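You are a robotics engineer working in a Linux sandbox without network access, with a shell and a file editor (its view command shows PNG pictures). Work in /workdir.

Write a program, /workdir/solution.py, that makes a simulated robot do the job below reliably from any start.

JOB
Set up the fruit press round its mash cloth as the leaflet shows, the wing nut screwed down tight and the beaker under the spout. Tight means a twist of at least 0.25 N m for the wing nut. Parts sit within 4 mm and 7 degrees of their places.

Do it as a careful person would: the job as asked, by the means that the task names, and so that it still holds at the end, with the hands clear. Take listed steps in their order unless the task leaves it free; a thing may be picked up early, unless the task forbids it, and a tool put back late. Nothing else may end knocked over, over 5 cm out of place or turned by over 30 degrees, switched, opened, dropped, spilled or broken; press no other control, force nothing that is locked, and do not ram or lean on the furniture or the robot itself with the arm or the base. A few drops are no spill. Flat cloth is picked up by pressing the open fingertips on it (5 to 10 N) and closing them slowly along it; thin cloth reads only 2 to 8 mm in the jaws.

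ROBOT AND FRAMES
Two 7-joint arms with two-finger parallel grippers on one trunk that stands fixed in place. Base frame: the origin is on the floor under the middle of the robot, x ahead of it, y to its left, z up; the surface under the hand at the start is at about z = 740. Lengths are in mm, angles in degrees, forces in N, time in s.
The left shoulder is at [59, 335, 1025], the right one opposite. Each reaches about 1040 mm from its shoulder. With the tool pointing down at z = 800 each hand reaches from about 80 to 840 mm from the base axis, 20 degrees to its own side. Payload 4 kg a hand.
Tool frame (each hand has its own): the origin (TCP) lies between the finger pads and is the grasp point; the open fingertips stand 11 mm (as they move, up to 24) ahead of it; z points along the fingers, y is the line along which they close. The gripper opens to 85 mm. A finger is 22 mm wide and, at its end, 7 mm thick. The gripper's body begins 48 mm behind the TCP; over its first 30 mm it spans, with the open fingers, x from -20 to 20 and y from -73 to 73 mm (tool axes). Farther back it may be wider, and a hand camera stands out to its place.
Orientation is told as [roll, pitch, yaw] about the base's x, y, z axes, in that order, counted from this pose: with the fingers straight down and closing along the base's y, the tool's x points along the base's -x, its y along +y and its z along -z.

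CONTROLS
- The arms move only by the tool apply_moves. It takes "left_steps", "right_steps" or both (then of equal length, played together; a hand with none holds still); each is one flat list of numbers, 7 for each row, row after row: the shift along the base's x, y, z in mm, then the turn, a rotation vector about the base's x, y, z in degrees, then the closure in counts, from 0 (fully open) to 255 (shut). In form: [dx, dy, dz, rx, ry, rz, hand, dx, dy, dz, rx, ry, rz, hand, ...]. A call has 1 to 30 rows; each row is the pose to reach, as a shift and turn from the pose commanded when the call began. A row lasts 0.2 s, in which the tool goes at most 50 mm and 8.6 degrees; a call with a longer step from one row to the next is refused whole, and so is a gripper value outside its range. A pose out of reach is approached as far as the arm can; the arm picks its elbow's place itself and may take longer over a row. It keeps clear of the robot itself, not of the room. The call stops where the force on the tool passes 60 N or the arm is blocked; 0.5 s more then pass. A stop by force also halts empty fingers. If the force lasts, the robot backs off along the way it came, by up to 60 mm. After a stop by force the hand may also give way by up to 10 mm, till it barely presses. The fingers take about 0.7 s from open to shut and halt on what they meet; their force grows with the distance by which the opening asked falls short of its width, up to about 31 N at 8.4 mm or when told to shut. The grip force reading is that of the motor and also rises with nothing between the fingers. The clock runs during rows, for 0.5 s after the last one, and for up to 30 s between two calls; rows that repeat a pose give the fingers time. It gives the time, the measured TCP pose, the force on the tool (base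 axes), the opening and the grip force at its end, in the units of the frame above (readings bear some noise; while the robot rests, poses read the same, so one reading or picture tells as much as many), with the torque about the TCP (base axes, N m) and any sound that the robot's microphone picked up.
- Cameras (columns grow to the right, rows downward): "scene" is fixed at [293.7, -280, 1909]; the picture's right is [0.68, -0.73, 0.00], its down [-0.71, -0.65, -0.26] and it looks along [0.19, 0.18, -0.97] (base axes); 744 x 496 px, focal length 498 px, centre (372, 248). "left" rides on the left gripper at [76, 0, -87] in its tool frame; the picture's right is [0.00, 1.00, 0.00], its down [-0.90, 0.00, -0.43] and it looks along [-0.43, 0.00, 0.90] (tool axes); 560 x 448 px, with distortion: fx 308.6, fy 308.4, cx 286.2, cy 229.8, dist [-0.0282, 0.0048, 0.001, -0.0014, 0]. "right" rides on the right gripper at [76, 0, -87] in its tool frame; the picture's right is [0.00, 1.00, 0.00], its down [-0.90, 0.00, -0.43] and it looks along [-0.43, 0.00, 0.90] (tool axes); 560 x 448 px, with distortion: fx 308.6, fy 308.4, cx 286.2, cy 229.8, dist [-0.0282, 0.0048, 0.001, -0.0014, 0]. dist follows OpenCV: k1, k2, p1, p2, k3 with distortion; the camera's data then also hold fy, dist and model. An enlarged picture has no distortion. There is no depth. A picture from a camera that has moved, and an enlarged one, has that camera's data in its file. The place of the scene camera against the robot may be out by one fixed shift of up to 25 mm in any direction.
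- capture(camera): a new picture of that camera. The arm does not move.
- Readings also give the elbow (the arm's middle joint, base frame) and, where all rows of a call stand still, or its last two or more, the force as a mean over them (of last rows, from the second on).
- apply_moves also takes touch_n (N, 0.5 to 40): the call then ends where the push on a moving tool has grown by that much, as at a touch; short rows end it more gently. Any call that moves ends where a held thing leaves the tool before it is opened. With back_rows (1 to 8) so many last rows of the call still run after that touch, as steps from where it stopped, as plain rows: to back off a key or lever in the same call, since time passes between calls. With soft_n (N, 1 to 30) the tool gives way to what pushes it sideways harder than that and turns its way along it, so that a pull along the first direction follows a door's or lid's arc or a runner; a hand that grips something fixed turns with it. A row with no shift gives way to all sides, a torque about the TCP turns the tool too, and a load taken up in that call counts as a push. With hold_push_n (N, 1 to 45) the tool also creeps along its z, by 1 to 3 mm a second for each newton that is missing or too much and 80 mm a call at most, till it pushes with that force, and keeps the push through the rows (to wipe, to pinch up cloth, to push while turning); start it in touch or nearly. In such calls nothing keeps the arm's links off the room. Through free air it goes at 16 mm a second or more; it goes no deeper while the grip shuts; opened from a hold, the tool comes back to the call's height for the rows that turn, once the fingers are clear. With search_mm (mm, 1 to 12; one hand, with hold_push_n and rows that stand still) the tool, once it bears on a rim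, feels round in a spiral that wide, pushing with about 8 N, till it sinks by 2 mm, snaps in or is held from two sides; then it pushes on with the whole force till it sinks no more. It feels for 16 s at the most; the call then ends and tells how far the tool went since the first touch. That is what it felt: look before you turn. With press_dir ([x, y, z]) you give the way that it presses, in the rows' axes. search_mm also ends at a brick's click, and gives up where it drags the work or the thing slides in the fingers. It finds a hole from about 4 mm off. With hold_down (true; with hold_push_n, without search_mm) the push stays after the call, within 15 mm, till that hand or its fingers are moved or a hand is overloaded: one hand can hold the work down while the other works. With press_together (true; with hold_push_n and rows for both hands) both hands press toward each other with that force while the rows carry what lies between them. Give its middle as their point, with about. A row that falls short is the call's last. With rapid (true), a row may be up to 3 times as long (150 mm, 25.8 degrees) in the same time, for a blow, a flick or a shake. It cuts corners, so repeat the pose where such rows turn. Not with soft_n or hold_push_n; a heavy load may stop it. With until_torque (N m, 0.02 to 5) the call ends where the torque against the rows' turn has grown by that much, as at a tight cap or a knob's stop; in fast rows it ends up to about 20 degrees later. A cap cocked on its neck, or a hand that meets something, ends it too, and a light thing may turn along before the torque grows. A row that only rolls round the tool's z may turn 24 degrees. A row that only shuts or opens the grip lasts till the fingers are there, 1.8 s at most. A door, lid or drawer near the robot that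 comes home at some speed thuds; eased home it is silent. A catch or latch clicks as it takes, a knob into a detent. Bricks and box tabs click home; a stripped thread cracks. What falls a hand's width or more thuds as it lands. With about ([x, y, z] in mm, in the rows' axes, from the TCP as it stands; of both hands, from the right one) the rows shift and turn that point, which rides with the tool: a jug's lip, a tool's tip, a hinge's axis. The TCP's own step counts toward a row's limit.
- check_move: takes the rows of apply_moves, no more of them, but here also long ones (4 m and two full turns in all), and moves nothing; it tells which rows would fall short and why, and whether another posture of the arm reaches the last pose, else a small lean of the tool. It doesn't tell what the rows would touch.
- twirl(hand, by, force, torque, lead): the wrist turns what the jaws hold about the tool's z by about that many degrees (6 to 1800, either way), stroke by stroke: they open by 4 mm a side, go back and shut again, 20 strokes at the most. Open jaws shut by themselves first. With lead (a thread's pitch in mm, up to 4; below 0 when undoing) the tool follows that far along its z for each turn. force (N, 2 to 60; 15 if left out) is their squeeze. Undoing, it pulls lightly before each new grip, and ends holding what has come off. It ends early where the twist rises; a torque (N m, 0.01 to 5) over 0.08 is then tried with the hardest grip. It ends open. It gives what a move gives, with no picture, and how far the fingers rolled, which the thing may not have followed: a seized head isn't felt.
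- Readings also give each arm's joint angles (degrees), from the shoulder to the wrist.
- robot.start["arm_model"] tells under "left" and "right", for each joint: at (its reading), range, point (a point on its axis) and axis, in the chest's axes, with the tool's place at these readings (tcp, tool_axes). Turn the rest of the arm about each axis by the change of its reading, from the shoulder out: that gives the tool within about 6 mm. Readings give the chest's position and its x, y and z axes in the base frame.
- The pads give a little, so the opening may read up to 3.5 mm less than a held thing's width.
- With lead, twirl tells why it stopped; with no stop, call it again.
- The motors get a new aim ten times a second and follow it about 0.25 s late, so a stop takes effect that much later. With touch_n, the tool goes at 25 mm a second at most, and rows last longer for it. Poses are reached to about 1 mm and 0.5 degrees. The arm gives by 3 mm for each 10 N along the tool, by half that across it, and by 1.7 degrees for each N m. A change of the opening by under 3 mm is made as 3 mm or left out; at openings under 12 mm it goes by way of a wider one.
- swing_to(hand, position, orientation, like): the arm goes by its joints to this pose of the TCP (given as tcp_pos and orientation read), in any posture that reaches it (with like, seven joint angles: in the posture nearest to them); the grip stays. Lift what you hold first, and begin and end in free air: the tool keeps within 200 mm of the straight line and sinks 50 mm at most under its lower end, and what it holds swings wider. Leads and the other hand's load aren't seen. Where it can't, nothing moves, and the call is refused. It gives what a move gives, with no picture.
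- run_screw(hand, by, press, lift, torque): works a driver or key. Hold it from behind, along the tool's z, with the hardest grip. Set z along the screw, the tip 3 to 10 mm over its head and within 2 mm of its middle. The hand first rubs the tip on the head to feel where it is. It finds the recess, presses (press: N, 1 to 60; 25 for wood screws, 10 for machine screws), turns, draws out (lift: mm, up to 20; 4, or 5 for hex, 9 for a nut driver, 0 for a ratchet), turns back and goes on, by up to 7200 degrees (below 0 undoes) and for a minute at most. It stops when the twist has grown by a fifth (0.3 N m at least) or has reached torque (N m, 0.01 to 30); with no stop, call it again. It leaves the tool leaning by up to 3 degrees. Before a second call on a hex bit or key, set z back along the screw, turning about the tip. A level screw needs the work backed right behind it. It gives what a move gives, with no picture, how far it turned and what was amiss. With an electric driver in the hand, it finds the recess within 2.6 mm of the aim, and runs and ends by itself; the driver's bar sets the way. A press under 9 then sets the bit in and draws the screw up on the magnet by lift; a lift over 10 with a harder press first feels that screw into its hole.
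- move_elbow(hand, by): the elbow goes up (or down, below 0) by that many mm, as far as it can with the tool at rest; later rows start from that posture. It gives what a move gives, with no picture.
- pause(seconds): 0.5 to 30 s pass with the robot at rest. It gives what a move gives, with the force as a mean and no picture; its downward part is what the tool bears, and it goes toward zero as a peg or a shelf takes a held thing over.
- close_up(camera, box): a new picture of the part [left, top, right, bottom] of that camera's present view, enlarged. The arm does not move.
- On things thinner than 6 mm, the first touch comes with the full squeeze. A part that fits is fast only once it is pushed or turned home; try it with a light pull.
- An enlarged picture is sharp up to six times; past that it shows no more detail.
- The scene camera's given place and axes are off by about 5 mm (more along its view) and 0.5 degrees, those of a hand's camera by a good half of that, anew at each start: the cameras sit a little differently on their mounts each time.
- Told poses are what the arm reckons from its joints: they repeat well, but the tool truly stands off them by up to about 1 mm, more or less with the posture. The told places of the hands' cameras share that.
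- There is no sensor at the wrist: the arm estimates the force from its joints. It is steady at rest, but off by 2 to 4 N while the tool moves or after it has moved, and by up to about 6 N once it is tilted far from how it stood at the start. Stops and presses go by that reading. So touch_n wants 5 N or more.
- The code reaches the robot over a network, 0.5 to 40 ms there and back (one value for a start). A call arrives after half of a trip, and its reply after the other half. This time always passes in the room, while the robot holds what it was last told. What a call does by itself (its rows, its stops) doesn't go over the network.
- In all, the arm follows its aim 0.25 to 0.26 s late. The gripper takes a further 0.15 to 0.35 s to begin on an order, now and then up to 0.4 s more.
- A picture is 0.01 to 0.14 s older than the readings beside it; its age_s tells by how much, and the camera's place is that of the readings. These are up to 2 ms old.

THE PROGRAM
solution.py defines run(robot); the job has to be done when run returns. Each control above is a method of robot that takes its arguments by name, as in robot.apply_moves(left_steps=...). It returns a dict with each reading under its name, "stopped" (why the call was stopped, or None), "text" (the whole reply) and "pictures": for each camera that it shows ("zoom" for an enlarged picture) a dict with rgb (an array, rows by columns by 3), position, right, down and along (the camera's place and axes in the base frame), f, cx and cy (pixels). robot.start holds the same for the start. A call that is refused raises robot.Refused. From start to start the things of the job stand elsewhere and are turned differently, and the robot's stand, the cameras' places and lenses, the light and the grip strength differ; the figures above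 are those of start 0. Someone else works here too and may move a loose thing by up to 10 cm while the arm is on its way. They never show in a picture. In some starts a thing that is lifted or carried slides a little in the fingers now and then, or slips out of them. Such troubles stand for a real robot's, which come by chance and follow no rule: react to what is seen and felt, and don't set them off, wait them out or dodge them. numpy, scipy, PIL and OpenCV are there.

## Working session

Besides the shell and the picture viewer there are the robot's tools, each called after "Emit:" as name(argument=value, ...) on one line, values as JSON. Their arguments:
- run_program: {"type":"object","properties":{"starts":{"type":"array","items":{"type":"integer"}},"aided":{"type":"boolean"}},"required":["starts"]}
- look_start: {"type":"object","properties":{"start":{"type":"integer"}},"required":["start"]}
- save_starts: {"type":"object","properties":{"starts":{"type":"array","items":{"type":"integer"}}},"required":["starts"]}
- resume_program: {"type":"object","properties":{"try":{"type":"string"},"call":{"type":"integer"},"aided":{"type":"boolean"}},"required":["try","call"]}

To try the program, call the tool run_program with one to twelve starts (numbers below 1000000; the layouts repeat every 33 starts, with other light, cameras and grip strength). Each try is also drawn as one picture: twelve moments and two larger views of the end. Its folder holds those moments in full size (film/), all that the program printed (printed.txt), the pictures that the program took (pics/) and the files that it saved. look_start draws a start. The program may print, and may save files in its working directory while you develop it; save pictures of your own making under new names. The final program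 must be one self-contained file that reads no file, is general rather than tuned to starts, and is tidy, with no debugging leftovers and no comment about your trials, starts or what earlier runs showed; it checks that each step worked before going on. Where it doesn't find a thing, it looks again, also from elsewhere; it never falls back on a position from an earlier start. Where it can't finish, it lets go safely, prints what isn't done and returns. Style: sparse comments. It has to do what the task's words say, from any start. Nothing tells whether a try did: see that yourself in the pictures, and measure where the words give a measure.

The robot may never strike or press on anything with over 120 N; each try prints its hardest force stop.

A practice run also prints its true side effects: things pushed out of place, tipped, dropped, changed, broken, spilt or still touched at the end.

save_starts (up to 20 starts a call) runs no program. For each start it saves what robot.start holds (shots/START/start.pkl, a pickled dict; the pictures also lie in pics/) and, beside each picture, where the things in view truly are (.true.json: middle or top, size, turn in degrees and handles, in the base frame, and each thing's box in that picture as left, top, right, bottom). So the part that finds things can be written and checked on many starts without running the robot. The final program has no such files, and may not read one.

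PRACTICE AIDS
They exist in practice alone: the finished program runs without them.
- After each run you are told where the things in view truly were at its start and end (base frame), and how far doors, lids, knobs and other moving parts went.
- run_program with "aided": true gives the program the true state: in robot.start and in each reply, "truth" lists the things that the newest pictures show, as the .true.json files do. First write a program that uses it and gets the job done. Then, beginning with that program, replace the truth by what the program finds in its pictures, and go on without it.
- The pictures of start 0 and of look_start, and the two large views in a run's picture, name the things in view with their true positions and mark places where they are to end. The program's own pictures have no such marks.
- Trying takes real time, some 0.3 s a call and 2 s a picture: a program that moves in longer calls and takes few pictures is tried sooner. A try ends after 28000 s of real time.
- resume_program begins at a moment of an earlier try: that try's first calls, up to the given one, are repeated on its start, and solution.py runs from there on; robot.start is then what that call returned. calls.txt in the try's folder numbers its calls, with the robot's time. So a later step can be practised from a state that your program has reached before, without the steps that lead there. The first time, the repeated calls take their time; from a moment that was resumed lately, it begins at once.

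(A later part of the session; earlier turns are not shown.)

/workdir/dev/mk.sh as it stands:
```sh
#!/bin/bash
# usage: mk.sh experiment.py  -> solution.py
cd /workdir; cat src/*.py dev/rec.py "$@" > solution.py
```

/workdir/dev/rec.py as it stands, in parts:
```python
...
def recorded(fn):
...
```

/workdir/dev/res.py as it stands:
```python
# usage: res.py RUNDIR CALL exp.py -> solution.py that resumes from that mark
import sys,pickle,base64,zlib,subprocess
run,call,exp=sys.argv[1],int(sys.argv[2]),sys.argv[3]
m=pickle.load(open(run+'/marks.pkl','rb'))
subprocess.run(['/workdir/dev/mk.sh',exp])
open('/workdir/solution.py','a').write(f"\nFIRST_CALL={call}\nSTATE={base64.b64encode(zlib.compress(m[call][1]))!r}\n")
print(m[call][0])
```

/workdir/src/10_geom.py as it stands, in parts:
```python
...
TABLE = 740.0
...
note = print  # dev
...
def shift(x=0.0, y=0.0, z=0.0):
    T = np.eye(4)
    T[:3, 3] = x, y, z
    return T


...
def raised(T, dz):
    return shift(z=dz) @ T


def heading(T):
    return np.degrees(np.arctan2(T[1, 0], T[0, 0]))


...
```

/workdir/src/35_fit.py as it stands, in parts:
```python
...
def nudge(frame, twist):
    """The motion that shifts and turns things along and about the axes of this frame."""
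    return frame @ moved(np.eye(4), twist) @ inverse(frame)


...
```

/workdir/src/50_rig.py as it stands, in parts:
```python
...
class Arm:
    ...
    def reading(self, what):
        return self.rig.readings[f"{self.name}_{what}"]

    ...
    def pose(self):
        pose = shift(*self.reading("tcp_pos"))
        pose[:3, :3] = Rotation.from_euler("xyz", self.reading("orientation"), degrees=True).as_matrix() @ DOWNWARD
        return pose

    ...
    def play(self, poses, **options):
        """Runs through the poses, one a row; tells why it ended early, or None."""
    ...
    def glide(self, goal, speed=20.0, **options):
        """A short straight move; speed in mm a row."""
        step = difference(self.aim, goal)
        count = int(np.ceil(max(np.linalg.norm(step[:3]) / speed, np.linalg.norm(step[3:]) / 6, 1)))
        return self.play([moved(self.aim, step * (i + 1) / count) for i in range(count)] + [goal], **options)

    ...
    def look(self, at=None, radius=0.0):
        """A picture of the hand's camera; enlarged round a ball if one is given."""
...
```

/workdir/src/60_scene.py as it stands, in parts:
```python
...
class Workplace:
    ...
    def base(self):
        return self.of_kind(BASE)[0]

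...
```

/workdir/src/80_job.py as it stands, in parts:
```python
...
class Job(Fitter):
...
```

```bash
cd /workdir && cat src/70_handle.py src/75_nut.py src/80_job.py
```

```text
# ---------------------------------------------------------------- taking parts and putting them down

HELD = np.array([0.6, 0.5, 0.6, 0.8, 1.2, 0.8])
SLID = np.array([3.0, 1.0, 3.0, 1.5, 6.0, 2.0])


class Handler(Workplace):
    def pictures(self, arm, thing):
        """The hand's view, and an enlarged one as well if the thing is small."""
        views = [arm.look()]
        if thing.kind is STAPLE:
            pose = views[0].tool @ arm.hold if thing is arm.load else thing.pose
            views.append(arm.look(apply(pose, (0, 0, -12)), 32))
        return views

    def confirm(self, arm, thing):
        """Fits a thing that is about to be taken to a fresh view; raises if it is not there."""
        views, screens = self.pictures(arm, thing), screens_of(self.things, thing)
        before = thing.pose
        fit = settle(views, thing, screens, ON_TABLE * [0.4, 0.4, 3, 3, 3, 0.5], 2.5)
        colours, _ = self.colours_of(views[:1], thing)
        note(f"confirm {thing.kind.name} {difference(before, thing.pose)} e{fit:.2f} c{colours:.2f}")  # dev
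        sketch(views, [thing], "confirm")  # dev
        if fit < 0.3 or colours < (0.05 if thing.kind in (NUT, STAPLE) else 0.3) and not self.on_press(thing):
            thing.pose = before
            raise Setback(f"the {thing.kind.name} is not where it was")
        return views[0]

    def take(self, move):
        arm, grip, thing = self.arms[move.side], move.grip, move.thing
        on_thing = inverse(thing.pose) @ move.source @ grip.pose
        opening = pick_opening(arm.side, thing.pose @ on_thing, grip.width, self.things)[1]
        arm.ask_gap(opening)
        self.travel(arm, raised(thing.pose @ on_thing, LIFT))
        view = self.confirm(arm, thing)
        aim = thing.pose @ on_thing @ inverse(view.tool) @ arm.pose
        met = arm.glide(raised(aim, 32), 8) or arm.glide(aim, 5, touch_n=8)
        if not met:
            arm.set_gap(grip.width - 5 if thing.kind is BEAKER else 0)
        note(f"  gripped {met} gap {arm.gap} of {grip.width} force {arm.force} off {difference(aim, arm.pose)}")  # dev
        if met or abs(arm.gap - grip.width) > 3.4:
            thing.bad_grips.append(grip.pose)
            arm.set_gap(opening)
            arm.glide(raised(aim, LIFT), 8)
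            raise Setback(f"the fingers did not get hold of the {thing.kind.name}")
        thing.pose, thing.place = thing.pose @ on_thing @ inverse(grip.pose), None
        arm.load, arm.grip, arm.hold, arm.grasp = thing, grip, inverse(grip.pose), inverse(grip.pose)
        if arm.glide(raised(aim, 25), 5) or arm.glide(raised(aim, LIFT), 10):
            raise Setback(f"the {thing.kind.name} did not come up")
        arm.take_bearing()
        self.check_hold(arm, self.pictures(arm, thing))

    def check_hold(self, arm, views):
        """Measures anew how the load sits in the fingers, in which it may have slid."""
        thing, tool, screens = arm.load, views[0].tool, screens_of(self.things, arm.load)
        pads = tool @ shift(z=fingertip(arm.gap) - 6)
        swung = [nudge(pads, [0, 0, 0, 0, angle, 0]) @ tool @ arm.grasp for angle in range(-30, 31, 5)]
        slid = sweep(views[:1], thing.shape, swung, tool[:3, [0, 2]].T, 14, 2.0, screens)
        options = []
        for thing.pose, spread, doubt in ((tool @ arm.grasp, HELD, 0), (slid, SLID, 0.06)):
            motion, fit = refine(views, [thing], spread, screens, pads, 2.0)
            options.append((fit - doubt, motion @ thing.pose))
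        fit, thing.pose = max(options, key=lambda option: option[0])
        arm.hold = inverse(tool) @ thing.pose
        note(f"  hold {difference(np.eye(4), arm.hold @ arm.grip.pose)} e{options[0][0]:.2f}/{options[1][0]:.2f} gap {arm.gap} f {arm.force}")  # dev
        if fit < 0.2 or not arm.holding:
            raise Setback(f"the {thing.kind.name} is not in the fingers as it was")
        if np.abs(difference(np.eye(4), arm.hold @ inverse(arm.grasp))).max() > 2.5:
            arm.grasp = arm.hold

    def between_lugs(self, views, goal):
        """A staple's goal, moved to the middle between the two holes as these views show them."""
        lugs = [Thing(LUG, self.base.pose @ turn(z=90 - 90 * np.sign((inverse(self.base.pose) @ goal)[1, 3]))
                      @ shift(*LUG_HOLE * [k, 1], TRAY_FLOOR + LUG_TOP)) for k in (1, -1)]
        before = np.array([lug.pose[:3, 3] for lug in lugs])
        for lug in lugs:
            settle(views, lug, screens_of(self.of_kind(STAPLE)), ON_TABLE * [0.2, 0.2, 1, 1, 1, 0.1], 1.5)
        after = np.array([lug.pose[:3, 3] for lug in lugs])
        note("  lugs", apply(inverse(self.base.pose), after).ravel())  # dev
        a, b = before[1] - before[0], after[1] - after[0]
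        return moved(goal, np.r_[(after - before).mean(0), np.degrees(np.cross(unit(a), unit(b))) * 0.5 * UP])

    def follow(self, spot, goal):
        """One of the spot's poses, moved as the press has moved since."""
        return self.base.pose @ inverse(spot.press) @ goal if spot.place else goal

    def sight(self, arm, spot, goal):
        """The aim that would bring the load to its goal, as the hand's camera now sees the two."""
        views = self.pictures(arm, arm.load)
        self.check_hold(arm, views)
        if spot.place:
            self.check_assembly(views)
        goal = self.follow(spot, goal)
        if spot.place and spot.place.kind is STAPLE:
            goal = self.between_lugs(views, goal)
        sketch(views, self.assembly + [arm.load], "sight")  # dev
        return goal @ inverse(arm.load.pose) @ arm.pose

    def line_up(self, arm, spot, goal):
        """Brings the load over its seat; gives the aim at which it would sit there."""
        for attempt in range(3):
            arm.take_bearing()
            seat = self.sight(arm, spot, goal)
            error = difference(arm.aim @ arm.hold, shift(*spot.way_in[-1]) @ seat @ arm.hold)
            note(f"  line up {error} lag {difference(arm.aim, arm.pose)}")  # dev
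            if np.abs(error).max() > 12:
                raise Setback(f"the {arm.load.kind.name} has shifted in the fingers")
            if np.abs(error).max() < 1.5 or attempt == 2:
                return seat
            arm.glide(shift(*spot.way_in[-1]) @ seat, 3)

    def lower(self, arm, spot, seat):
        """Lowers the load till it bears; tells how far above the seat that was."""
        top = arm.aim[2, 3] - seat[2, 3]
        heights = [top] + [z for z in (*range(46, 12, -4), 12, 10, 8, 6, 4, 2, 0.5, -1, -1) if z < top - 1]
        stopped = arm.play([shift(*spot.at_height(z)) @ seat for z in heights], touch_n=9)
        note(f"  lowered: {(stopped or '')[:18]} left {arm.pose[2, 3] - seat[2, 3]:.1f} force {arm.force} lag {difference(arm.aim, arm.pose)}")  # dev
        if not arm.holding:
            raise Setback(f"the {arm.load.kind.name} slipped out")
        return arm.pose[2, 3] - seat[2, 3]

    def goal_cost(self, arm, spot):
        """The cost of putting the load down at this spot as it is held now, and the best pose's index."""
        return best_goal(arm.side, arm.load.kind, Grip(inverse(arm.hold), arm.grip.width, 0), spot,
                         [thing for thing in self.things if thing is not arm.load])

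    def put(self, arm, spot):
        thing, index = arm.load, self.goal_cost(arm, spot)[1]
        if index is None:
            raise Setback(f"the {thing.kind.name} cannot be put there as it is held")
        goal = spot.poses[index]
        self.travel(arm, shift(*spot.way_in[0]) @ self.follow(spot, goal) @ inverse(arm.hold))
        seat = self.sight(arm, spot, goal)
        if np.abs(difference(arm.aim, shift(*spot.way_in[0]) @ seat)).max() > 6:
            raise Setback(f"the {thing.kind.name} has shifted in the fingers")
        try:
            self.seat(arm, spot, goal, seat)
        except Setback:
            for offset in spot.way_in[::-1]:
                if arm.holding and offset[2] > arm.aim[2, 3] - seat[2, 3]:
                    arm.glide(shift(*offset) @ seat, 6)
            raise
        thing.pose = self.follow(spot, goal)
        self.let_go(arm, spot.slack)

    def seat(self, arm, spot, goal, seat):
        for offset in spot.way_in[1:]:
            if arm.glide(shift(*offset) @ seat, 5, touch_n=10):
                raise Setback(f"the {arm.load.kind.name} met something on its way in")
        for miss in ((0, 0), (1, 0), (-1, 0), (0, 1), (0, -1)):
            seat = self.line_up(arm, spot, goal)
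            mark("lower")  # dev
            if self.lower(arm, spot, nudge(self.base.pose, [*miss, 0, 0, 0, 0]) @ seat) < (2.5 if spot.place else 5):
                return
            arm.glide(shift(*spot.way_in[-1]) @ seat, 5)
        raise Setback(f"the {arm.load.kind.name} does not go into its place")

    def let_go(self, arm, slack):
        arm.set_gap(arm.grip.width + 2 * slack)
        arm.load = None
        way = way_out(arm.side, arm.pose, arm.gap, self.things)[1]
        note(f"  let go: gap {arm.gap} force {arm.force} way {way}")  # dev
        start = arm.aim
        if arm.play([shift(*(share * way)) @ start for share in (0.04, 0.1, 0.18, 0.3, 0.45, 0.65, 0.85, 1, 1)]):
            raise Setback("the hand was caught on its way out")
        arm.take_bearing()

    def carry_out(self, move):
        """Takes a part and puts it down; a part that is still held after a setback is tried again."""
        arm = self.arms[move.side]
        self.focus = arm, move.thing.pose[:3, 3]
        self.take(move)
        for attempt in range(3):
            try:
                return self.put(arm, move.spot)
            except Setback as setback:
                if not arm.holding or attempt == 2 or "does not go" in str(setback):
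                    move.thing.bad_grips.append(move.grip.pose)
                    raise
                note("SETBACK, trying again:", setback)  # dev

    def set_down(self, arm):
        """Puts the load back on the table."""
        thing = arm.load
        self.check_hold(arm, self.pictures(arm, thing))
        spots = [table_spot(thing.kind, place, range(0, 360, 15)) for place in free_places(thing, self.things, 8)]
        if thing.kind is STAPLE:
            spots = [Spot(slot @ np.array(likenesses(STAPLE)), [(0, 0, 50), (0, 0, 27)]) for slot in self.free_slots()]
        if not spots:
            raise Setback(f"there is no room for the {thing.kind.name}")
        self.put(arm, min(spots, key=lambda spot: self.goal_cost(arm, spot)[0]))

    def back_off(self, arm):
        """Lifts the hand clear after a setback and takes note of a load that is gone."""
        self.rig.call("pause", seconds=1.0)
        arm.aim = arm.pose
        if arm.load and not arm.holding:
            self.things.remove(arm.load)
            self.focus, arm.load = (arm, arm.pose[:3, 3]), None
        others = [thing for thing in self.things if thing is not arm.load]
        if clearance(arm.side, [arm.pose], hand_balls(arm.gap, arm.load and arm.load.shape, arm.hold), others)[0] < 4:
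            way = 40 * UP if arm.load else way_out(arm.side, arm.pose, arm.gap, others)[1]
            arm.glide(shift(*way) @ arm.aim, 5, touch_n=20)


# ---------------------------------------------------------------- screwing the nut down

SPANNER_GAP = 48.0
ON_SPINDLE = np.array([0.4, 0.4, 5.0, 0.3, 0.3, 8.0])


class Spanner:
    """The half-open fingers astride the nut's hub: rolled about the tool's axis, they push on both wings."""

    def __init__(self, side, axis, lean):
        self.side, self.lean = side, lean
        self.lift = 30 + 0.55 * lean
        self.level = tool_pose(axis + (NUT_SEAT + 12) * UP, bearing(side, axis) + 180, lean)
        self.level = self.level @ shift(z=6 - fingertip(SPANNER_GAP))
        worst = strain(side, np.array([self.pose(0), self.pose(0, True)])).max()
        self.cost = (lean / 20) ** 2 + 2 * worst ** 2 + 10 * max(worst - 0.9, 0)

    def pose(self, roll, lifted=False):
        return raised(self.level @ turn(z=roll), self.lift * lifted)

    def rolls(self, start, end, step, lifted=False):
        return [self.pose(roll, lifted) for roll in np.linspace(start, end, int(abs(end - start) / step) + 2)]

    def meets_wings(self, nut):
        """The roll, early in the wrist's range, at which the fingers come to the wings."""
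        return wrap(heading(self.level) - heading(nut.pose) + 57 + 10, 180) - 10


class Fitter(Handler):
    def locate_nut(self, arm, nut):
        """Fits the nut's turn and height on the spindle to a fresh view; tells the height."""
        views = [arm.look()]
        self.check_assembly(views, nut)
        screens, foot = screens_of(self.things, nut), self.base.pose
        poses = [foot @ shift(z=NUT_SEAT + z) @ turn(z=yaw) for z in (0, 4, 8, 12) for yaw in range(0, 180, 5)]
        nut.pose = sweep(views, nut.shape, poses, np.eye(3)[:2], 0, 1.5, screens)
        fit = settle(views, nut, screens, ON_SPINDLE, 2.0)
        sketch(views, self.assembly + [nut], "nut")  # dev
        note(f"  nut at {(inverse(foot) @ nut.pose)[:3, 3]} yaw {heading(nut.pose):.0f} e{fit:.2f}")  # dev
        if fit < 0.3:
            raise Setback("the wing nut is not on the spindle")
        return nut.pose[2, 3] - TABLE

    def choose_spanner(self):
        return min((Spanner(side, self.base.pose[:3, 3], lean) for side in self.arms for lean in range(0, 29, 2)),
                   key=lambda spanner: spanner.cost + 0.2 * self.arms[spanner.side].parked)

    def stroke(self, arm, spanner, start):
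        """One stroke from above the nut and back; tells whether the nut is tight, and the roll reached."""
        if arm.glide(spanner.pose(start), 5, touch_n=8):
            arm.glide(spanner.pose(start, True), 8)
            raise Setback("the fingers landed on the wing nut")
        tight = arm.play(spanner.rolls(start, 105, 22), until_torque=0.3)
        roll = start + (heading(inverse(spanner.pose(start)) @ arm.aim) + 30) % 360 - 30
        note(f"  stroke {start:.0f}..{roll:.0f} {(tight or '')[:18]} F {arm.force} T {arm.reading('wrist_torque')} lag {difference(arm.aim, arm.pose)} {arm.reading('joint angles')} {self.rig.readings['clock']}")  # dev
        if tight:
            arm.play(spanner.rolls(roll, roll - 15, 8))
            slack = np.array(arm.reading("wrist_torque"))
            note("   slack", slack, arm.force)  # dev
            tight = arm.play(spanner.rolls(roll - 15, roll + 45, 2.5), until_torque=0.6)
            roll += heading(inverse(spanner.pose(roll)) @ arm.aim)
            note(f"  slow ..{roll:.0f} {(tight or '')[:200]} F {arm.force} T {arm.reading('wrist_torque')} lag {difference(arm.aim, arm.pose)} {self.rig.readings['clock']}")  # dev
        back = spanner.rolls(roll, roll - 25, 13)
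        rise = [raised(back[-1], spanner.lift * share) for share in (0.2, 0.6, 1, 1)]
        if arm.play(back + rise + ([] if tight else spanner.rolls(roll - 25, roll - 215, 22, True))):
            raise Setback("the hand was caught at the wing nut")
        return bool(tight), roll

    def screw_down(self, nut):
        spanner = self.choose_spanner()
        arm = self.arms[spanner.side]
        note(f"=== screw {arm.name} lean {spanner.lean} cost {spanner.cost:.2f}")  # dev
        arm.ask_gap(SPANNER_GAP)
        self.travel(arm, raised(spanner.pose(spanner.meets_wings(nut) - 45, True), 10))
        self.locate_nut(arm, nut)
        spanner = Spanner(arm.side, self.base.pose[:3, 3], spanner.lean)
        start = spanner.meets_wings(nut) - 35
        arm.glide(spanner.pose(start, True), 8)
        for _ in range(24):
            tight, roll = self.stroke(arm, spanner, start)
            if tight:
                break
            start = roll - 215
        if self.locate_nut(arm, nut) > NUT_SEAT + 4 or not tight:
            raise Setback("the wing nut has not come down tight")


# ---------------------------------------------------------------- the job

MOST_SETBACKS = 14


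class Job(Fitter):
    def __init__(self, robot):
        super().__init__(robot)
        self.tight = False

    def open_places(self, step):
        return [place for place in step if not any(thing.place is place for thing in self.things)]

    def choose(self, places):
        """The next move toward these places, such that the step's other place is also served well."""
        kind = places[0].kind
        parts = [thing for thing in self.of_kind(kind) if not thing.place]
        if not parts:
            raise Setback(f"no {places[0].name} is in sight")
        for thing in filter(self.on_press, parts):
            parts, places = [thing], [self.nearest_place(thing, places)]
        sides = {side: 0.2 * arm.parked for side, arm in self.arms.items()}
        spots = {place: place.spots(self.base.pose) for place in places}
        moves = {(thing, place): choose_way(thing, spots[place], self.things, sides)
                 for thing in parts for place in places}
        costs = {pair: move.cost if move else 9.0 for pair, move in moves.items()}
        pairs = min((list(zip(chosen, order)) for chosen in itertools.permutations(parts, min(len(parts), len(places)))
                     for order in itertools.permutations(places)), key=lambda pairs: sum(costs[pair] for pair in pairs))
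        thing, place = min(pairs, key=costs.get)
        move = moves[thing, place]
        bound = move.cost - 1.5 if move else np.inf
        if kind is STAPLE:
            for placed in filter(self.on_press, self.of_kind(STAPLE)):
                move = choose_way(placed, spots[place], self.things, sides, bound) or move
        elif bound > 2:
            move = choose_detour(thing, spots[place], self.things, sides, bound) or move
        if move is None:
            raise Setback(f"the {place.name} cannot be brought to its place")
        return move

    def nearest_place(self, thing, places):
        return min(places, key=lambda place: sum(misfit(place, inverse(self.base.pose) @ thing.pose)))

    def serve(self, places):
        """Moves one part and sees how it sits."""
        move = self.choose(places)
        arm, thing, place = self.arms[move.side], move.thing, move.spot.place
        note(f"=== {place.name if place else 'detour ' + thing.kind.name} {arm.name} cost {move.cost:.1f} width {move.grip.width} lean {180 - tilt(move.source @ move.grip.pose):.0f} clock {self.rig.readings['clock']}")  # dev
        self.carry_out(move)
        if place:
            views = self.pictures(arm, thing)
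            self.check_assembly(views)
            if not self.inspect(views, thing, place):
                raise Setback(f"the {place.name} does not seem to sit right")
            thing.place = place

    def review_press(self, arm):
        """Looks at the press from several sides and settles which of the latest parts are in their places."""
        views = self.base_views([arm]) or self.base_views([self.arms[-arm.side]])
        self.find_press(views)
        begun = [step for step in STEPS if len(self.open_places(step)) < len(step)]
        for thing in self.things:
            if begun and thing.place in begun[-1] and not self.inspect(views, thing, thing.place):
                thing.place = None
        for thing in self.things:
            places = [place for place in self.next_places() if place.kind is thing.kind]
            if places and not thing.place and self.on_press(thing):
                place = self.nearest_place(thing, places)
                thing.place = place if self.inspect(views, thing, place) else None
        self.refresh(views)

    def next_places(self):
        return next(filter(None, map(self.open_places, STEPS)), [])

    def recover(self):
        """Empties the hands and brings the map up to date."""
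        for arm in self.arms.values():
            if not arm.parked:
                self.back_off(arm)
            if arm.load:
                self.set_down(arm)
        arm, near = self.focus
        self.review_press(arm)
        self.look_again(arm, near)

    def advance(self):
        """Does the next thing that is due; tells whether there was any."""
        nuts = [thing for thing in self.of_kind(NUT) if thing.place]
        mark("step")  # dev
        if nuts and not self.tight:
            self.screw_down(nuts[0])
            self.tight = True
        elif self.next_places():
            self.serve(self.next_places())
        else:
            return False
        return True

    def work(self):
        self.focus = self.rig.arms[0], self.base.pose[:3, 3]
        for setbacks in range(MOST_SETBACKS):
            try:
                if setbacks:
                    mark("recover")  # dev
                    self.recover()
                while self.advance():
                    pass
                return
            except Setback as setback:
                print(f"Setback: {setback}")
                note(f"SETBACK {setback}")  # dev

    def finish(self):
        """Lets go of anything still held, takes the hands away and tells what is not done."""
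        for arm in self.arms.values():
            try:
                if not arm.parked:
                    self.back_off(arm)
                if arm.load:
                    self.set_down(arm)
                self.park(arm)
            except Setback as setback:
                print(f"Setback: {setback}")
        undone = [place.name for step in STEPS for place in self.open_places(step)]
        undone += [] if self.tight else ["tightening the wing nut"]
        print("Not done: " + ", ".join(undone) if undone else "The fruit press is set up.")


def run(robot):
    job = Job(robot)
    try:
        job.survey()
        job.work()
    except Setback as setback:
        print(f"Setback: {setback}")
    job.finish()
```

```bash
cd /workdir && cat dev/rec.py dev/base.py dev/sk.py dev/calls.py dev/ed.py; cat dev/t_plan.py; ls runs/020_start16 | head -20; ls shots | head -30
```

```text
import pickle, time, traceback, os, base64, zlib, sys
class Recorder:
    def __init__(s, robot):
        s._r=robot; s.start=robot.start; s.Refused=robot.Refused; s.log=[('start',{},robot.start,0)]; s.t0=time.time(); s.n=0
    def __getattr__(s, name):
        def f(**kw):
            s.n+=1
            try: r=getattr(s._r,name)(**kw)
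            except s.Refused as e:
                s.log.append((name,kw,('refused',str(e)),time.time()-s.t0)); raise
            s.log.append((name,kw,r,time.time()-s.t0)); return r
        return f
    def dump(s): pickle.dump(s.log,open('log.pkl','wb'))
KINDS={k.name:k for k in (BASE,LEAFLET,BASKET,HOLDER,BOARD,BLOCK,PLATE,BEAKER,NUT,STAPLE,UNSEEN)}
PLACES=[p for st in STEPS for p in st]
DEV={'job':None,'marks':{},'rec':None}
def state_of(job):
    T=job.things
    arms={a.name:dict(closure=a.closure,aim=a.aim,hold=a.hold,grasp=a.grasp,parked=a.parked,load=T.index(a.load) if a.load in T else None,
        grip=a.grip and (a.grip.pose,a.grip.width,a.grip.cost),camera=dict(a.camera.__dict__)) for a in job.rig.arms}
    return pickle.dumps(dict(things=[(t.kind.name,t.pose,PLACES.index(t.place) if t.place else None) for t in T],arms=arms,readings={k:v for k,v in job.rig.readings.items() if k!='pictures'}))
def restore(job,blob):
    st=pickle.loads(blob); job.things=[]
    for n,T,p in st['things']:
        t=Thing(KINDS[n],T); t.place=None if p is None else PLACES[p]; job.things.append(t)
    job.rig.readings=st['readings']
    for a in job.rig.arms:
        d=dict(st['arms'][a.name]); a.camera.__dict__.update(d.pop('camera')); l=d.pop('load'); g=d.pop('grip')
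        a.__dict__.update(d); a.load=None if l is None else job.things[l]; a.grip=g and Grip(*g)
def _note(*a):
    with open('notes.txt','a') as f: print(f"[{DEV['rec'].n}]",*a,file=f)
def _mark(name):
    if DEV['job'] is not None:
        DEV['marks'][DEV['rec'].n]=(name,state_of(DEV['job'])); _note('MARK',name)
def _sketch(views,things,name):
    for j,v in enumerate(views):
        s=1.5; im=cv2.resize(v.rgb,None,fx=s,fy=s,interpolation=cv2.INTER_CUBIC)
        for k,t in enumerate(things):
            idx=v.visible(t.shape,t.pose,screens_of(things,t))
            for q in v.project(apply(t.pose,t.shape.points[idx]))*s-0.5:
                cv2.circle(im,(int(q[0]*16),int(q[1]*16)),12,(255,255,0) if k==len(things)-1 else (0,255,255),-1,cv2.LINE_AA,4)
        cv2.imwrite(f"sk_{DEV['rec'].n:03d}_{name}{j}.jpg",im[...,::-1],[1,88])
def recorded(fn):
    def run(robot):
        global note,mark,sketch
        r=DEV['rec']=Recorder(robot); r.n=globals().get('FIRST_CALL',0); note,mark,sketch=_note,_mark,_sketch
        init=Workplace.__init__
        def spy(self,robot):
            if 'STATE' in globals(): robot.start=dict(pickle.loads(zlib.decompress(base64.b64decode(STATE)))['readings'])
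            init(self,robot); DEV['job']=self
            if 'STATE' in globals(): restore(self,zlib.decompress(base64.b64decode(STATE)))
        Workplace.__init__=spy
        try: fn(r)
        except Exception: traceback.print_exc(file=sys.stdout); _note(traceback.format_exc())
        finally:
            r.dump(); pickle.dump(DEV['marks'],open('marks.pkl','wb')); print('calls',r.n,'real time',round(time.time()-r.t0),'cpu',round(time.process_time()))
    return run
import sys,pickle,json,glob,time
for f in sorted(glob.glob('/workdir/src/*.py')): exec(compile(open(f).read(),f,'exec'))
np.set_printoptions(suppress=True,linewidth=200,precision=2)
sys.path.insert(0,'/workdir/dev')
from truth import truth
NAMES={'press base':('base',(0,27.5)),'basket half':('basket',(-32.5,0)),'half board':('board',(-27.5,0)),'notched block':('block',(0,0)),'pressure plate':('plate',(0,0)),'juice beaker':('beaker',(0,0)),'wing nut':('nut',(0,0)),'staple block':('holder',(0,0)),'locking staple':('staple',(0,0))}
def tpose(t):
    n,o=NAMES[t['name']]
    return n,shift(*t['centre'][:2],t['foot_top_z'][0]+(22 if n=='staple' else 0))@turn(z=t['yaw'])@shift(*o)
def tposes(k): return [tpose(t) for t in truth(k) if t['name'] in NAMES]
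def save(ims,out,cols=2):
    ims=[np.dstack([i]*3) if i.ndim==2 else i for i in ims]
    w=max(i.shape[1] for i in ims);h=max(i.shape[0] for i in ims)
    rows=(len(ims)+cols-1)//cols
    W=np.zeros((h*rows,w*cols,3),np.uint8)
    for j,i in enumerate(ims): W[(j//cols)*h:(j//cols)*h+i.shape[0],(j%cols)*w:(j%cols)*w+i.shape[1]]=i
    cv2.imwrite(out,W[...,::-1])
def overlay(v,items,col=(0,255,255),s=1,im=None):
    if im is None: im=cv2.resize(v.rgb,None,fx=s,fy=s,interpolation=cv2.INTER_CUBIC)
    for sh,T in items:
        idx=v.visible(sh,T)
        for q in v.project(apply(T,sh.points[idx]))*s-0.5:
            cv2.circle(im,(int(q[0]*16),int(q[1]*16)),10,col,-1,cv2.LINE_AA,4)
    return im
def toolof(st,c):
    T=shift(*st[c+'_tcp_pos']); T[:3,:3]=Rotation.from_euler('xyz',st[c+'_orientation'],degrees=True).as_matrix()@DOWNWARD; return T
def start_views(k):
    st=pickle.load(open(f'/workdir/shots/{k}/start.pkl','rb')); V=[]
    for c in ('left','right'):
        v=View(st['pictures'][c],Camera()); v.tool=toolof(st,c); v.screens=[(gripper_shape(85),v.tool,3.)]; v.learn_cast(); V.append(v)
    return V

KK=dict(base=BASE,basket=BASKET,board=BOARD,block=BLOCK,plate=PLATE,beaker=BEAKER,nut=NUT,holder=HOLDER,staple=STAPLE)

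def load_views(run,cams=None):
    L=pickle.load(open(run+'/log.pkl','rb')); V=[]; st=L[0][2]; cams=cams or {c:Camera() for c in('left','right','scene')}
    for n,kw,r,t in L[1:]:
        if isinstance(r,tuple): continue
        if 'clock' in r: st=r
        if n in('capture','close_up'):
            c=kw['camera']; v=View(list(r['pictures'].values())[0],cams[c]); v.kind=n; v.name=c
            if c!='scene':
                v.tool=toolof(st,c); v.gap=st[c+'_finger_gap']; v.screens=[(gripper_shape(round(v.gap)),v.tool,3.)]
            V.append(v)
    return V

KINDS={k.name:k for k in (BASE,LEAFLET,BASKET,HOLDER,BOARD,BLOCK,PLATE,BEAKER,NUT,STAPLE,UNSEEN)}
PLACES=[p for st in STEPS for p in st]
def rundir(r): return glob.glob(f'/workdir/runs/{r}*')[0]
class Run:
    def __init__(s,r):
        s.dir=rundir(r); s.log=pickle.load(open(s.dir+'/log.pkl','rb')); s.marks=pickle.load(open(s.dir+'/marks.pkl','rb'))
        src=open(s.dir+'/solution.py').read(); s.first=int(src.split('FIRST_CALL=')[1].split()[0]) if '\nFIRST_CALL=' in src else 0
    def state(s,n):
        m=max([k for k in s.marks if k<=n] or [min(s.marks)]); st=pickle.loads(s.marks[m][1]); things=[]
        for name,T,p in st['things']:
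            t=Thing(KINDS[name],T); t.place=None if p is None else PLACES[p]; things.append(t)
        cams={}
        for a,d in st['arms'].items():
            cams[a]=Camera(); cams[a].__dict__.update(d['camera'])
        return things,cams,st['arms']
    def reading(s,n):
        for name,kw,r,t in s.log[:n-s.first+1][::-1]:
            if not isinstance(r,tuple) and 'left_tcp_pos' in r: return r
    def view(s,n,cams=None):
        name,kw,r,t=s.log[n-s.first]; c=kw['camera']; cams=cams or s.state(n)[1]
        v=View(list(r['pictures'].values())[0],cams[c]); st=s.reading(n); v.name=c; v.kind=name; v.n=n
        v.tool=v.told@cams[c].tool; v.tcp=toolof(st,c); v.gap=st[c+'_finger_gap']; v.screens=[(gripper_shape(round(v.gap)),v.tool,1.5)]
        return v
    def pics(s): return [i+s.first for i,l in enumerate(s.log) if l[0] in('capture','close_up')]
def draw(v,things,s=2,box=None):
    im=cv2.resize(v.rgb,None,fx=s,fy=s,interpolation=cv2.INTER_CUBIC)
    for k,t in enumerate(things):
        idx=v.visible(t.shape,t.pose,screens_of(things,t))
        for q in v.project(apply(t.pose,t.shape.points[idx]))*s-0.5:
            cv2.circle(im,(int(q[0]*16),int(q[1]*16)),14,(255,255,0) if k==len(things)-1 else (0,255,255),-1,cv2.LINE_AA,4)
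    if box is not None: im=im[int(box[1]*s):int(box[3]*s),int(box[0]*s):int(box[2]*s)]
    return im
import sys,glob
sys.path.insert(0,'/workdir/dev')
from mont import mont
run=glob.glob(f'/workdir/runs/{sys.argv[1]}*')[0]
fs=[f for a in sys.argv[3:] for f in sorted(glob.glob(f'{run}/sk_{a}*'))]
n=len(fs); cols=1 if n==1 else 2 if n<=4 else 3 if n<=9 else 4
mont(fs,'/tmp/a.png',cols,0,float(sys.argv[2]))
exec(open('/workdir/dev/base.py').read())
R=Run(sys.argv[1]); a,b=int(sys.argv[2]),int(sys.argv[3]); full=len(sys.argv)>4
for n in range(a,b+1):
    if n-R.first>=len(R.log): break
    name,kw,r,t=R.log[n-R.first]
    if isinstance(r,tuple): print(n,name,r); continue
    if 'left_tcp_pos' not in r: print(n,name); continue
    s='left' if 'left_steps' in kw or kw.get('hand')=='left' else 'right'
    st=np.array(kw.get(s+'_steps',[0]*7)).reshape(-1,7)
    print(n,name,s[0],len(st),st[-1].round(1),{k:v for k,v in kw.items() if 'steps' not in k},'->',r[s+'_tcp_pos'],r[s+'_orientation'],'F',r[s+'_force'],'T',r[s+'_wrist_torque'],'g',r[s+'_finger_gap'],r['clock'],(r['stopped'] or '')[:30])
    if full: print(st[:,:3].round(1).tolist()); print('   ',r['text'][:900])
def sub(p,a,b,n=1):
    p='/workdir/src/'+p if not p.startswith('/') else p
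    s=open(p).read(); assert s.count(a)>=1,(p,a); open(p,'w').write(s.replace(a,b) if n==0 else s.replace(a,b,n))
def between(p,a,b,new):
    p='/workdir/src/'+p; s=open(p).read(); i=s.index(a); j=s.index(b,i) if b else len(s); open(p,'w').write(s[:i]+new+s[j:])
exec(open('/workdir/dev/base.py').read())
import types
class Fake:
    start={f'{s}_{k}':v for s in SIDES for k,v in (('tcp_pos',[400,0,1000]),('orientation',[0,0,0]))}
def leaf(k):
    return []
for k in map(int,sys.argv[1:]):
    job=Job(Fake()); job.things=[Thing(KK[n],T) for n,T in tposes(k)]; out=[]; t0=time.time()
    if not job.of_kind(HOLDER):
        a,b=job.of_kind(STAPLE); job.things.append(Thing(HOLDER,shift(*(a.pose[:2,3]+b.pose[:2,3])/2,TABLE)@turn(z=heading(a.pose))))
    while job.next_places() and len(out)<25:
        P=job.next_places()
        try: m=job.choose(P)
        except Setback as e:
            out.append(f'{P[0].name[:5]}:NONE'); c=[t for t in job.of_kind(P[0].kind) if not t.place]
            if not c: c=[Thing(P[0].kind,np.eye(4))]; job.things+=c
            c[0].place=P[0]; c[0].pose=job.base.pose@P[0].pose; continue
        t=m.thing; j=best_goal(m.side,t.kind,m.grip,m.spot,[x for x in job.things if x is not t])[1]
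        t.pose=m.spot.poses[j]; t.place=m.spot.place; T=t.pose@m.grip.pose
        out.append(f"{t.place.name[:3] if t.place else 'VIA'}:{'L' if m.side>0 else 'R'}{m.cost:.1f}/{180-tilt(T):.0f}"+(f'w{m.grip.width}' if m.grip.width in(6,80) else ''))
    sp=job.choose_spanner()
    print(k,' '.join(out),f'span {sp.lean} {sp.cost:.1f} {time.time()-t0:.0f}s',flush=True)
calls.txt
film
film.png
log.pkl
marks.pkl
notes.txt
pics
printed.txt
sk_055_confirm0.jpg
sk_063_sight0.jpg
sk_066_sight0.jpg
sk_070_verify0.jpg
sk_072_confirm0.jpg
sk_081_sight0.jpg
sk_084_sight0.jpg
sk_088_verify0.jpg
sk_092_confirm0.jpg
sk_092_confirm1.jpg
sk_102_sight0.jpg
sk_102_sight1.jpg
0
1
10
11
12
13
14
15
16
17
18
19
2
3
4
5
6
7
8
9
```

View /workdir/start0/pics/000_scene.png

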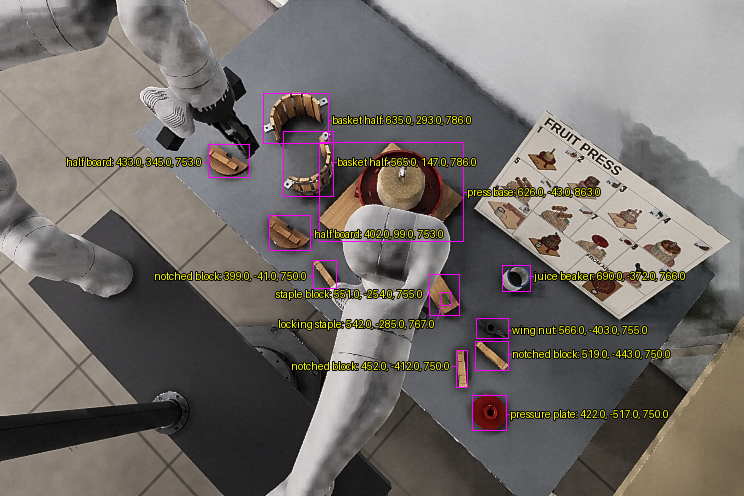

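```bash
cd /workdir && awk -F'[][]' '$2>=262 && $2<=300' runs/020_start16/notes.txt | cut -c1-200; python dev/calls.py 020_start16 274 290 | cut -c1-260
```

```text
[262]   let go: gap 36.5 force [0.3 0.1 0.5] way [-7.42 -3.43 57.42]
[264]   assembly [-0.35 -0.18  0.16  0.03 -0.01 -0.01] e0.71
[264] VERIFY pressure plate 0.6 mm 0.0 deg e0.86/0.78
[264] MARK step
[264] === wing nut right cost 0.3 width 27.2 lean 8 clock 503.8
[265]     go right [-45.7, 48.9, -33.1, 87.0, 24.0, 47.3, 43.7] 508.5
[266] confirm wing nut [-0.22 -1.29  0.01  0.   -0.    0.14] e0.58 c0.21
[269]   gripped None gap 26.4 of 27.2 force [-0.3  0.8 -0.3] off [ 0.53  0.43 -0.05  0.01 -0.11 -0.17]
[272]   hold [-0.34  0.44 -0.    0.15  0.42 -0.15] e0.67/0.64 gap 26.4 f [ 1.2  0.8 -0.8]
[273]     go right [9.4, 44.6, -30.0, 47.2, 21.6, 84.7, -8.4] 521.8
[274]   hold [-0.43  0.47 -0.05  0.12  0.64 -0.22] e0.65/0.61 gap 26.4 f [ 1.7  1.5 -0.7]
[274]   assembly [ 0.35  0.13  0.17  0.05 -0.02  0.04] e0.72
[276]   hold [-0.48  0.47 -0.07  0.17  0.74 -0.2 ] e0.62/0.59 gap 26.4 f [ 0.9  0.5 -0.3]
[276]   assembly [-0.28 -0.11  0.17  0.05 -0.03 -0.03] e0.72
[276]   line up [ 0.07 -0.28 -0.01 -0.11  0.11  0.05] lag [-0.29 -0.09 -0.32  0.1  -0.1  -0.1 ]
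[276] MARK lower
[277]   lowered:  left -0.1 force [0.8 2.2 0. ] lag [-0.01  0.53  0.88  0.13 -0.02 -0.15]
[278]   let go: gap 33.1 force [1.  0.5 0. ] way [ 0.  0. 58.]
[280]   assembly [-0.1   0.25  0.01  0.03 -0.01 -0.05] e0.72
[280] VERIFY wing nut 0.4 mm 0.0 deg e0.72/0.65
[280] MARK step
[280] === screw right lean 8 cost 0.18
[281]     go right [10.6, 43.6, -26.6, 48.1, 19.5, 83.5, -19.2] 531.8
[282]   assembly [ 0.32 -0.32  0.07  0.04 -0.03  0.11] e0.70
[282]   nut at [ -0.2    0.14 233.23] yaw 23 e0.69
[285]   stroke 20..105  F [0.8 1.8 1.3] T [-0.06, 0.15, 0.08] lag [-0.17  1.05  0.83  0.04 -0.07 -0.01] [38.3, 45.2, 41.9, 57.1, -30.6, 78.8, -88.2] 537.6
[288]   stroke -110..105  F [-0.3  0.9  0.7] T [0.05, -0.13, 0.08] lag [ 0.23 -0.45  0.43  0.24 -0.05 -0.31] [44.7, 50.6, 62.9, 57.8, -47.1, 85.1, -80.3] 548.6
[291]   stroke -110..105  F [ 1.1  0.1 -0.3] T [0.01, 0.24, 0.11] lag [-0.17 -0.25  0.83 -0.07  0.02 -0.2 ] [42.0, 47.8, 53.1, 57.3, -39.1, 81.9, -84.1] 559.6
[294]   stroke -110..105  F [-0.4  0.7 -0.2] T [0.04, -0.07, 0.02] lag [ 0.33 -0.75  0.33 -0.27  0.   -0.1 ] [44.6, 50.5, 61.9, 57.3, -45.9, 84.8, -80.9] 570.6
[297]   stroke -110..105  F [0.8 0.1 0.7] T [0.19, -0.02, 0.07] lag [ 0.33 -0.05 -0.17 -0.18  0.11  0.2 ] [43.8, 49.7, 59.3, 57.2, -44.0, 84.1, -81.5] 583.0
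[300]   stroke -110..105  F [0.6 0.1 1.4] T [0.2, 0.03, 0.12] lag [-0.17 -0.55 -0.27  0.24 -0.04  0.09] [44.3, 50.0, 61.0, 57.8, -45.5, 84.3, -80.7] 593.9
274 capture
275 apply_moves r 4 [ -0.2   0.5 -14.9  -0.1   0.2   0.  255. ] {'touch_n': 10} -> [653.0, -105.4, 1018.9] [0.0, 7.5, -157.4] F [0.9, 0.5, -0.3] T [-0.02, 0.15, 0.16] g 26.4 523.5 
276 capture
277 apply_moves r 11 [  0.1  -0.2 -19.   -0.1   0.1   0.  255. ] {'touch_n': 9} -> [653.4, -105.0, 1001.1] [0.0, 7.3, -157.4] F [0.8, 2.2, 0.0] T [0.02, 0.17, 0.21] g 26.4 526.6 
278 apply_moves r 2 [  0.   0.   0.   0.   0.   0. 156.] {} -> [653.6, -105.3, 1000.2] [0.0, 7.3, -157.4] F [1.0, 0.5, 0.0] T [0.01, 0.24, 0.13] g 33.1 527.7 
279 apply_moves r 9 [  0.   0.  58.   0.   0.   0. 156.] {} -> [653.7, -105.2, 1058.9] [0.0, 7.3, -157.4] F [1.1, 0.1, -0.9] T [0.22, 0.12, -0.04] g 33.1 530.1 
280 capture
281 apply_moves r 5 [  0.3  -0.2 -24.7   1.6  -0.2 -11.8 111. ] {} -> [653.3, -105.0, 1034.1] [-1.2, 7.9, -169.1] F [0.5, -0.5, 0.7] T [0.12, 0.2, 0.08] g 48.4 531.8 
282 capture
283 apply_moves r 3 [  0.5  -0.5 -10.1   1.3   0.5  -9.8 111. ] {} -> [653.9, -105.9, 1024.0] [-2.6, 7.3, -179.1] F [-0.3, 1.0, -0.7] T [-0.04, -0.11, 0.01] g 48.4 533.6 
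284 apply_moves r 8 [  0.    0.  -34.4   0.    0.    0.  111. ] {'touch_n': 8} -> [654.2, -106.5, 989.4] [-2.5, 7.3, -179.1] F [1.2, -1.0, 0.9] T [0.24, 0.18, 0.3] g 48.4 535.8 
285 apply_moves r 5 [  0.    0.    0.   11.1   4.2 -84.5 111. ] {'until_torque': 0.3} -> [653.9, -104.9, 990.1] [-7.8, -2.1, 95.8] F [0.8, 1.8, 1.3] T [-0.06, 0.15, 0.08] g 48.4 537.6 
286 apply_moves r 17 [  0.    0.   34.4 -28.  -10.6 212.9 111. ] {} -> [653.7, -105.9, 1024.2] [7.5, -2.8, -49.4] F [-0.2, 1.8, 0.9] T [0.07, 0.08, 0.12] g 48.4 542.6 
287 apply_moves r 8 [  0.    0.  -34.4   0.    0.    0.  111. ] {'touch_n': 8} -> [654.4, -106.0, 989.4] [7.6, -2.8, -49.5] F [0.8, 0.4, 0.7] T [0.06, 0.11, 0.14] g 48.4 544.8 
288 apply_moves r 11 [   0.     0.     0.    28.    10.6 -212.9  111. ] {'until_torque': 0.3} -> [654.3, -106.4, 989.7] [-7.8, -2.3, 95.5] F [-0.3, 0.9, 0.7] T [0.05, -0.13, 0.08] g 48.4 548.6 
289 apply_moves r 17 [  0.    0.   34.4 -28.  -10.6 212.9 111. ] {} -> [654.1, -106.0, 1023.4] [7.6, -2.7, -49.2] F [-0.2, 0.4, 0.0] T [-0.05, 0.01, 0.06] g 48.4 553.5 
290 apply_moves r 8 [  0.    0.  -34.4   0.    0.    0.  111. ] {'touch_n': 8} -> [654.2, -106.4, 989.3] [7.6, -2.7, -49.4] F [-0.4, -0.1, 1.0] T [0.2, -0.03, 0.17] g 48.4 555.7 
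```

```bash
cd /workdir && cat dev/e5.py dev/e6.py dev/e7.py | head -120; grep -l "twirl" runs/*/solution.py
```

```text
def exp(robot):
    job=Job(robot); arm=job.arms[-1]; nut=arm.load
    axis=shift(*job.base.pose[:3,3])
    def tell(what,st=None):
        n=arm.pose@arm.hold
        note(f"{what}: nut z {n[2,3]-TABLE:.1f} off {(n[:2,3]-axis[:2,3])} yaw {heading(n):.0f} F {arm.force} T {arm.reading('wrist_torque')} gap {arm.gap} lag {difference(arm.aim,arm.pose)} j7 {arm.reading('joint angles')[6]} t {job.rig.readings['clock']}",(st or '')[:100], [l for l in job.rig.readings['text'].split('\n') if 'sound' in l or 'heard' in l])
    def screw(by,pitch=3,**o):
        n=int(abs(by)/8)+1; a0=arm.aim; ax=shift(*(a0@arm.hold)[:3,3])
        return arm.play([nudge(ax,[0,0,pitch*a/360,0,0,a])@a0 for a in np.linspace(0,by,n+1)[1:]],**o)
    def down(d,f=6):
        a0=arm.aim
        return arm.play([raised(a0,-z) for z in np.arange(1,d+.1,1)],touch_n=f)
    tell('down',down(20))
    arm.look()
    tell('turn',screw(-60))
    tell('down',down(5))
    tell('turn',screw(-60))
    tell('down',down(5))
    tell('turn',screw(-60))
    tell('down',down(5))
    arm.look()
    a0=arm.aim
    tell('up',arm.play([raised(a0,z) for z in np.arange(1,4.1,1)],touch_n=8))
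    tell('down',down(8))
    mark('x')
    arm.set_gap(45); tell('open')
    arm.look()
run=recorded(exp)
def exp(robot):
    job=Job(robot); arm=job.arms[-1]; nut=arm.load
    axis=job.base.pose[:3,3].copy()
    nut.pose=shift(*axis)@shift(z=232)@turn(z=heading(arm.pose@arm.hold))
    job.let_go(arm,8)
    lean=25; yaw=bearing(-1,axis)+180; out=turn(z=yaw+180)[:3,0]
    def tool(a,z):
        P=axis+3.5*out+33*turn(z=a)[:3,0]+z*UP
        return tool_pose(P,yaw,lean)@shift(z=-fingertip(0))
    a=heading(nut.pose)+90
    arm.ask_gap(0); job.go(arm,tool(a,285)); arm.set_gap(0)
    def tell(what,a,st=None):
        t=-turn(z=a)[:3,1]; r=turn(z=a)[:3,0]; F=arm.force; P=arm.pose[:3,3]-axis
        lag=difference(arm.aim,arm.pose)
        note(f"{what}: a {a:.0f} Ft {-F@t:.1f} Fr {F@r:.1f} Fz {F[2]:.1f} Tz {np.cross(P,F)[2]/1000+arm.reading('wrist_torque')[2]:.2f} lagt {-lag[:3]@t:.1f} gap {arm.gap} t {job.rig.readings['clock']}",(st or '')[:22], [l for l in job.rig.readings['text'].split('\n') if 'sound' in l or 'heard' in l])
    def see():
        v=[arm.look()]; 
        nut.pose=sweep(v,nut.shape,[shift(*axis)@shift(z=z)@turn(z=y) for y in range(0,180,5) for z in (222,226,230)],np.eye(3)[:2],0,1,[])
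        fit=settle(v,nut,[],np.array([.3,.3,5,.2,.2,8]),2)
        note('   nut',nut.pose[:3,3]-axis,round(heading(nut.pose)),round(fit,2)); sketch(v,[nut],'nut')
    see()
    z=244
    tell('down',a,arm.glide(tool(a,z),5,touch_n=8))
    def angle_now(a): 
        P=apply(arm.aim,(0,0,fingertip(0)))-axis-3.5*out
        return a+wrap(np.degrees(np.arctan2(P[1],P[0]))-a)
    for k in range(24):
        A=a-np.linspace(0,180,16)[1:]
        zs=np.maximum(z-np.linspace(0,.75,16)[1:],234)
        st=arm.play([tool(b,h) for b,h in zip(A,zs)],touch_n=8)
        a=angle_now(a-90); z=zs[-1]
        tell('crank',a,st)
        if k%2: see()
        if st: break
    mark('seated'); see()
    for k in range(30):
        a-=4
        st=arm.play([tool(a,z)]*2); tell('step',a,st)
        if k%5==4: see()
        if -arm.force@-turn(z=a)[:3,1]>24: break
    see()
    arm.play([tool(a+k,z) for k in (4,8,12,16,20,20)]); tell('back',a+20); see()
    arm.glide(tool(a+20,290),6); see()
run=recorded(exp)
def exp(robot):
    job=Job(robot); arm=job.arms[-1]; nut=arm.load
    a0=arm.aim
    arm.play([raised(a0,-z) for z in np.arange(1,9.1,1)],touch_n=8)
    nut.pose=arm.pose@arm.hold; note(nut.pose[2,3]-TABLE)
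    job.let_go(arm,3); nut.place=PLACES[-2]
    job.choose_spanner=lambda: Spanner(-1,job.base.pose[:3,3],24)
    mark('nut')
    note('tight',job.screw_down(nut))
    mark('step')
    job.work()
run=recorded(exp)
```

```bash
cd /workdir && cat > dev/e5.py <<'EOF'
def exp(robot):
    job=Job(robot); arm=job.arms[-1]; nut=arm.load
    axis=job.base.pose[:3,3].copy()
    def tell(what,st=None):
        n=arm.pose@arm.hold
        note(f"{what}: nut z {n[2,3]-TABLE:.1f} aim {(arm.aim@arm.hold)[2,3]-TABLE:.1f} off {(n[:2,3]-axis[:2])} yaw {heading(n):.0f} F {arm.force} T {arm.reading('wrist_torque')} gap {arm.gap} j7 {arm.reading('joint angles')[6]} t {job.rig.readings['clock']}",(st or '')[:40], [l for l in job.rig.readings['text'].split('\n') if 'sound' in l or 'heard' in l])
    def screw(by,pitch=2,**o):
        n=int(abs(by)/8)+1; a0=arm.aim; ax=shift(*(a0@arm.hold)[:3,3])
        return arm.play([nudge(ax,[0,0,pitch*a/360,0,0,a])@a0 for a in np.linspace(0,by,n+1)[1:]],**o)
    def to(z,sp=3,**o):
        return arm.glide(raised(arm.aim,z-((arm.aim@arm.hold)[2,3]-TABLE)),sp,**o)
    tell('turn back',screw(60,0))
    tell('down',to(234))
    tell('down',to(230.5))
    tell('up',to(236))
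    for k in range(6):
        tell('down',to(230.5))
        tell('turn',screw(-25))
        tell('up',to(236))
    arm.look()
run=recorded(exp)
EOF
python dev/res.py runs/020_start16 276 dev/e5.py
```

```text
lower
```

Emit:
resume_program(try="020_start16", call=276)

```text
start 16: the program ran to its end; ended at 551 s after 23 calls; force stops 0; side effects: press nut is still touched; picture: runs/021_start16/film.png
truly, at the start (base frame, mm): press base middle [627.0, -107.0, 863.0], turned -82.0 degrees; basket half middle [735.0, 136.0, 786.0], turned 163.0 degrees; locking staple middle [583.0, -342.0, 767.0], turned -90.0 degrees; basket half middle [699.0, 338.0, 786.0], turned -105.0 degrees; locking staple middle [582.0, -406.0, 767.0], turned -90.0 degrees; half board middle [434.0, 183.0, 753.0], turned -177.0 degrees; half board middle [513.0, 317.0, 753.0], turned -93.0 degrees; notched block middle [410.0, -427.0, 750.0], turned 46.0 degrees; notched block middle [422.0, -128.0, 750.0], turned -120.0 degrees; notched block middle [499.0, -435.0, 750.0], turned -85.0 degrees; notched block middle [398.0, -313.0, 750.0], turned 42.0 degrees; pressure plate middle [682.0, -579.0, 750.0], turned -52.0 degrees; juice beaker middle [722.0, -424.0, 766.0], turned -11.0 degrees; wing nut middle [566.0, -538.0, 755.0], turned 37.0 degrees; staple block middle [583.0, -374.0, 755.0], turned -90.0 degrees
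truly, at the end (base frame, mm): press base middle [627.0, -107.0, 863.0], turned -82.0 degrees; basket half middle [650.0, -70.0, 864.0], turned 98.0 degrees; locking staple middle [580.0, -114.0, 899.0], turned -81.0 degrees; basket half middle [660.0, -136.0, 864.0], turned -81.0 degrees; locking staple middle [730.0, -92.0, 899.0], turned -82.0 degrees; half board middle [652.0, -76.0, 901.0], turned 97.0 degrees; half board middle [658.0, -131.0, 901.0], turned -82.0 degrees; notched block middle [652.0, -80.0, 932.0], turned -172.0 degrees; notched block middle [679.0, -100.0, 918.0], turned -83.0 degrees; notched block middle [631.0, -108.0, 918.0], turned -82.0 degrees; notched block middle [658.0, -128.0, 932.0], turned -172.0 degrees; pressure plate middle [655.0, -103.0, 952.0], turned -67.0 degrees; wing nut middle [655.0, -103.0, 987.0], turned -67.0 degrees; staple block middle [583.0, -374.0, 755.0], turned -90.0 degrees; leaflet middle [901.0, -393.0, 873.0], turned -92.0 degrees
calls 299 real time 76 cpu 1
```

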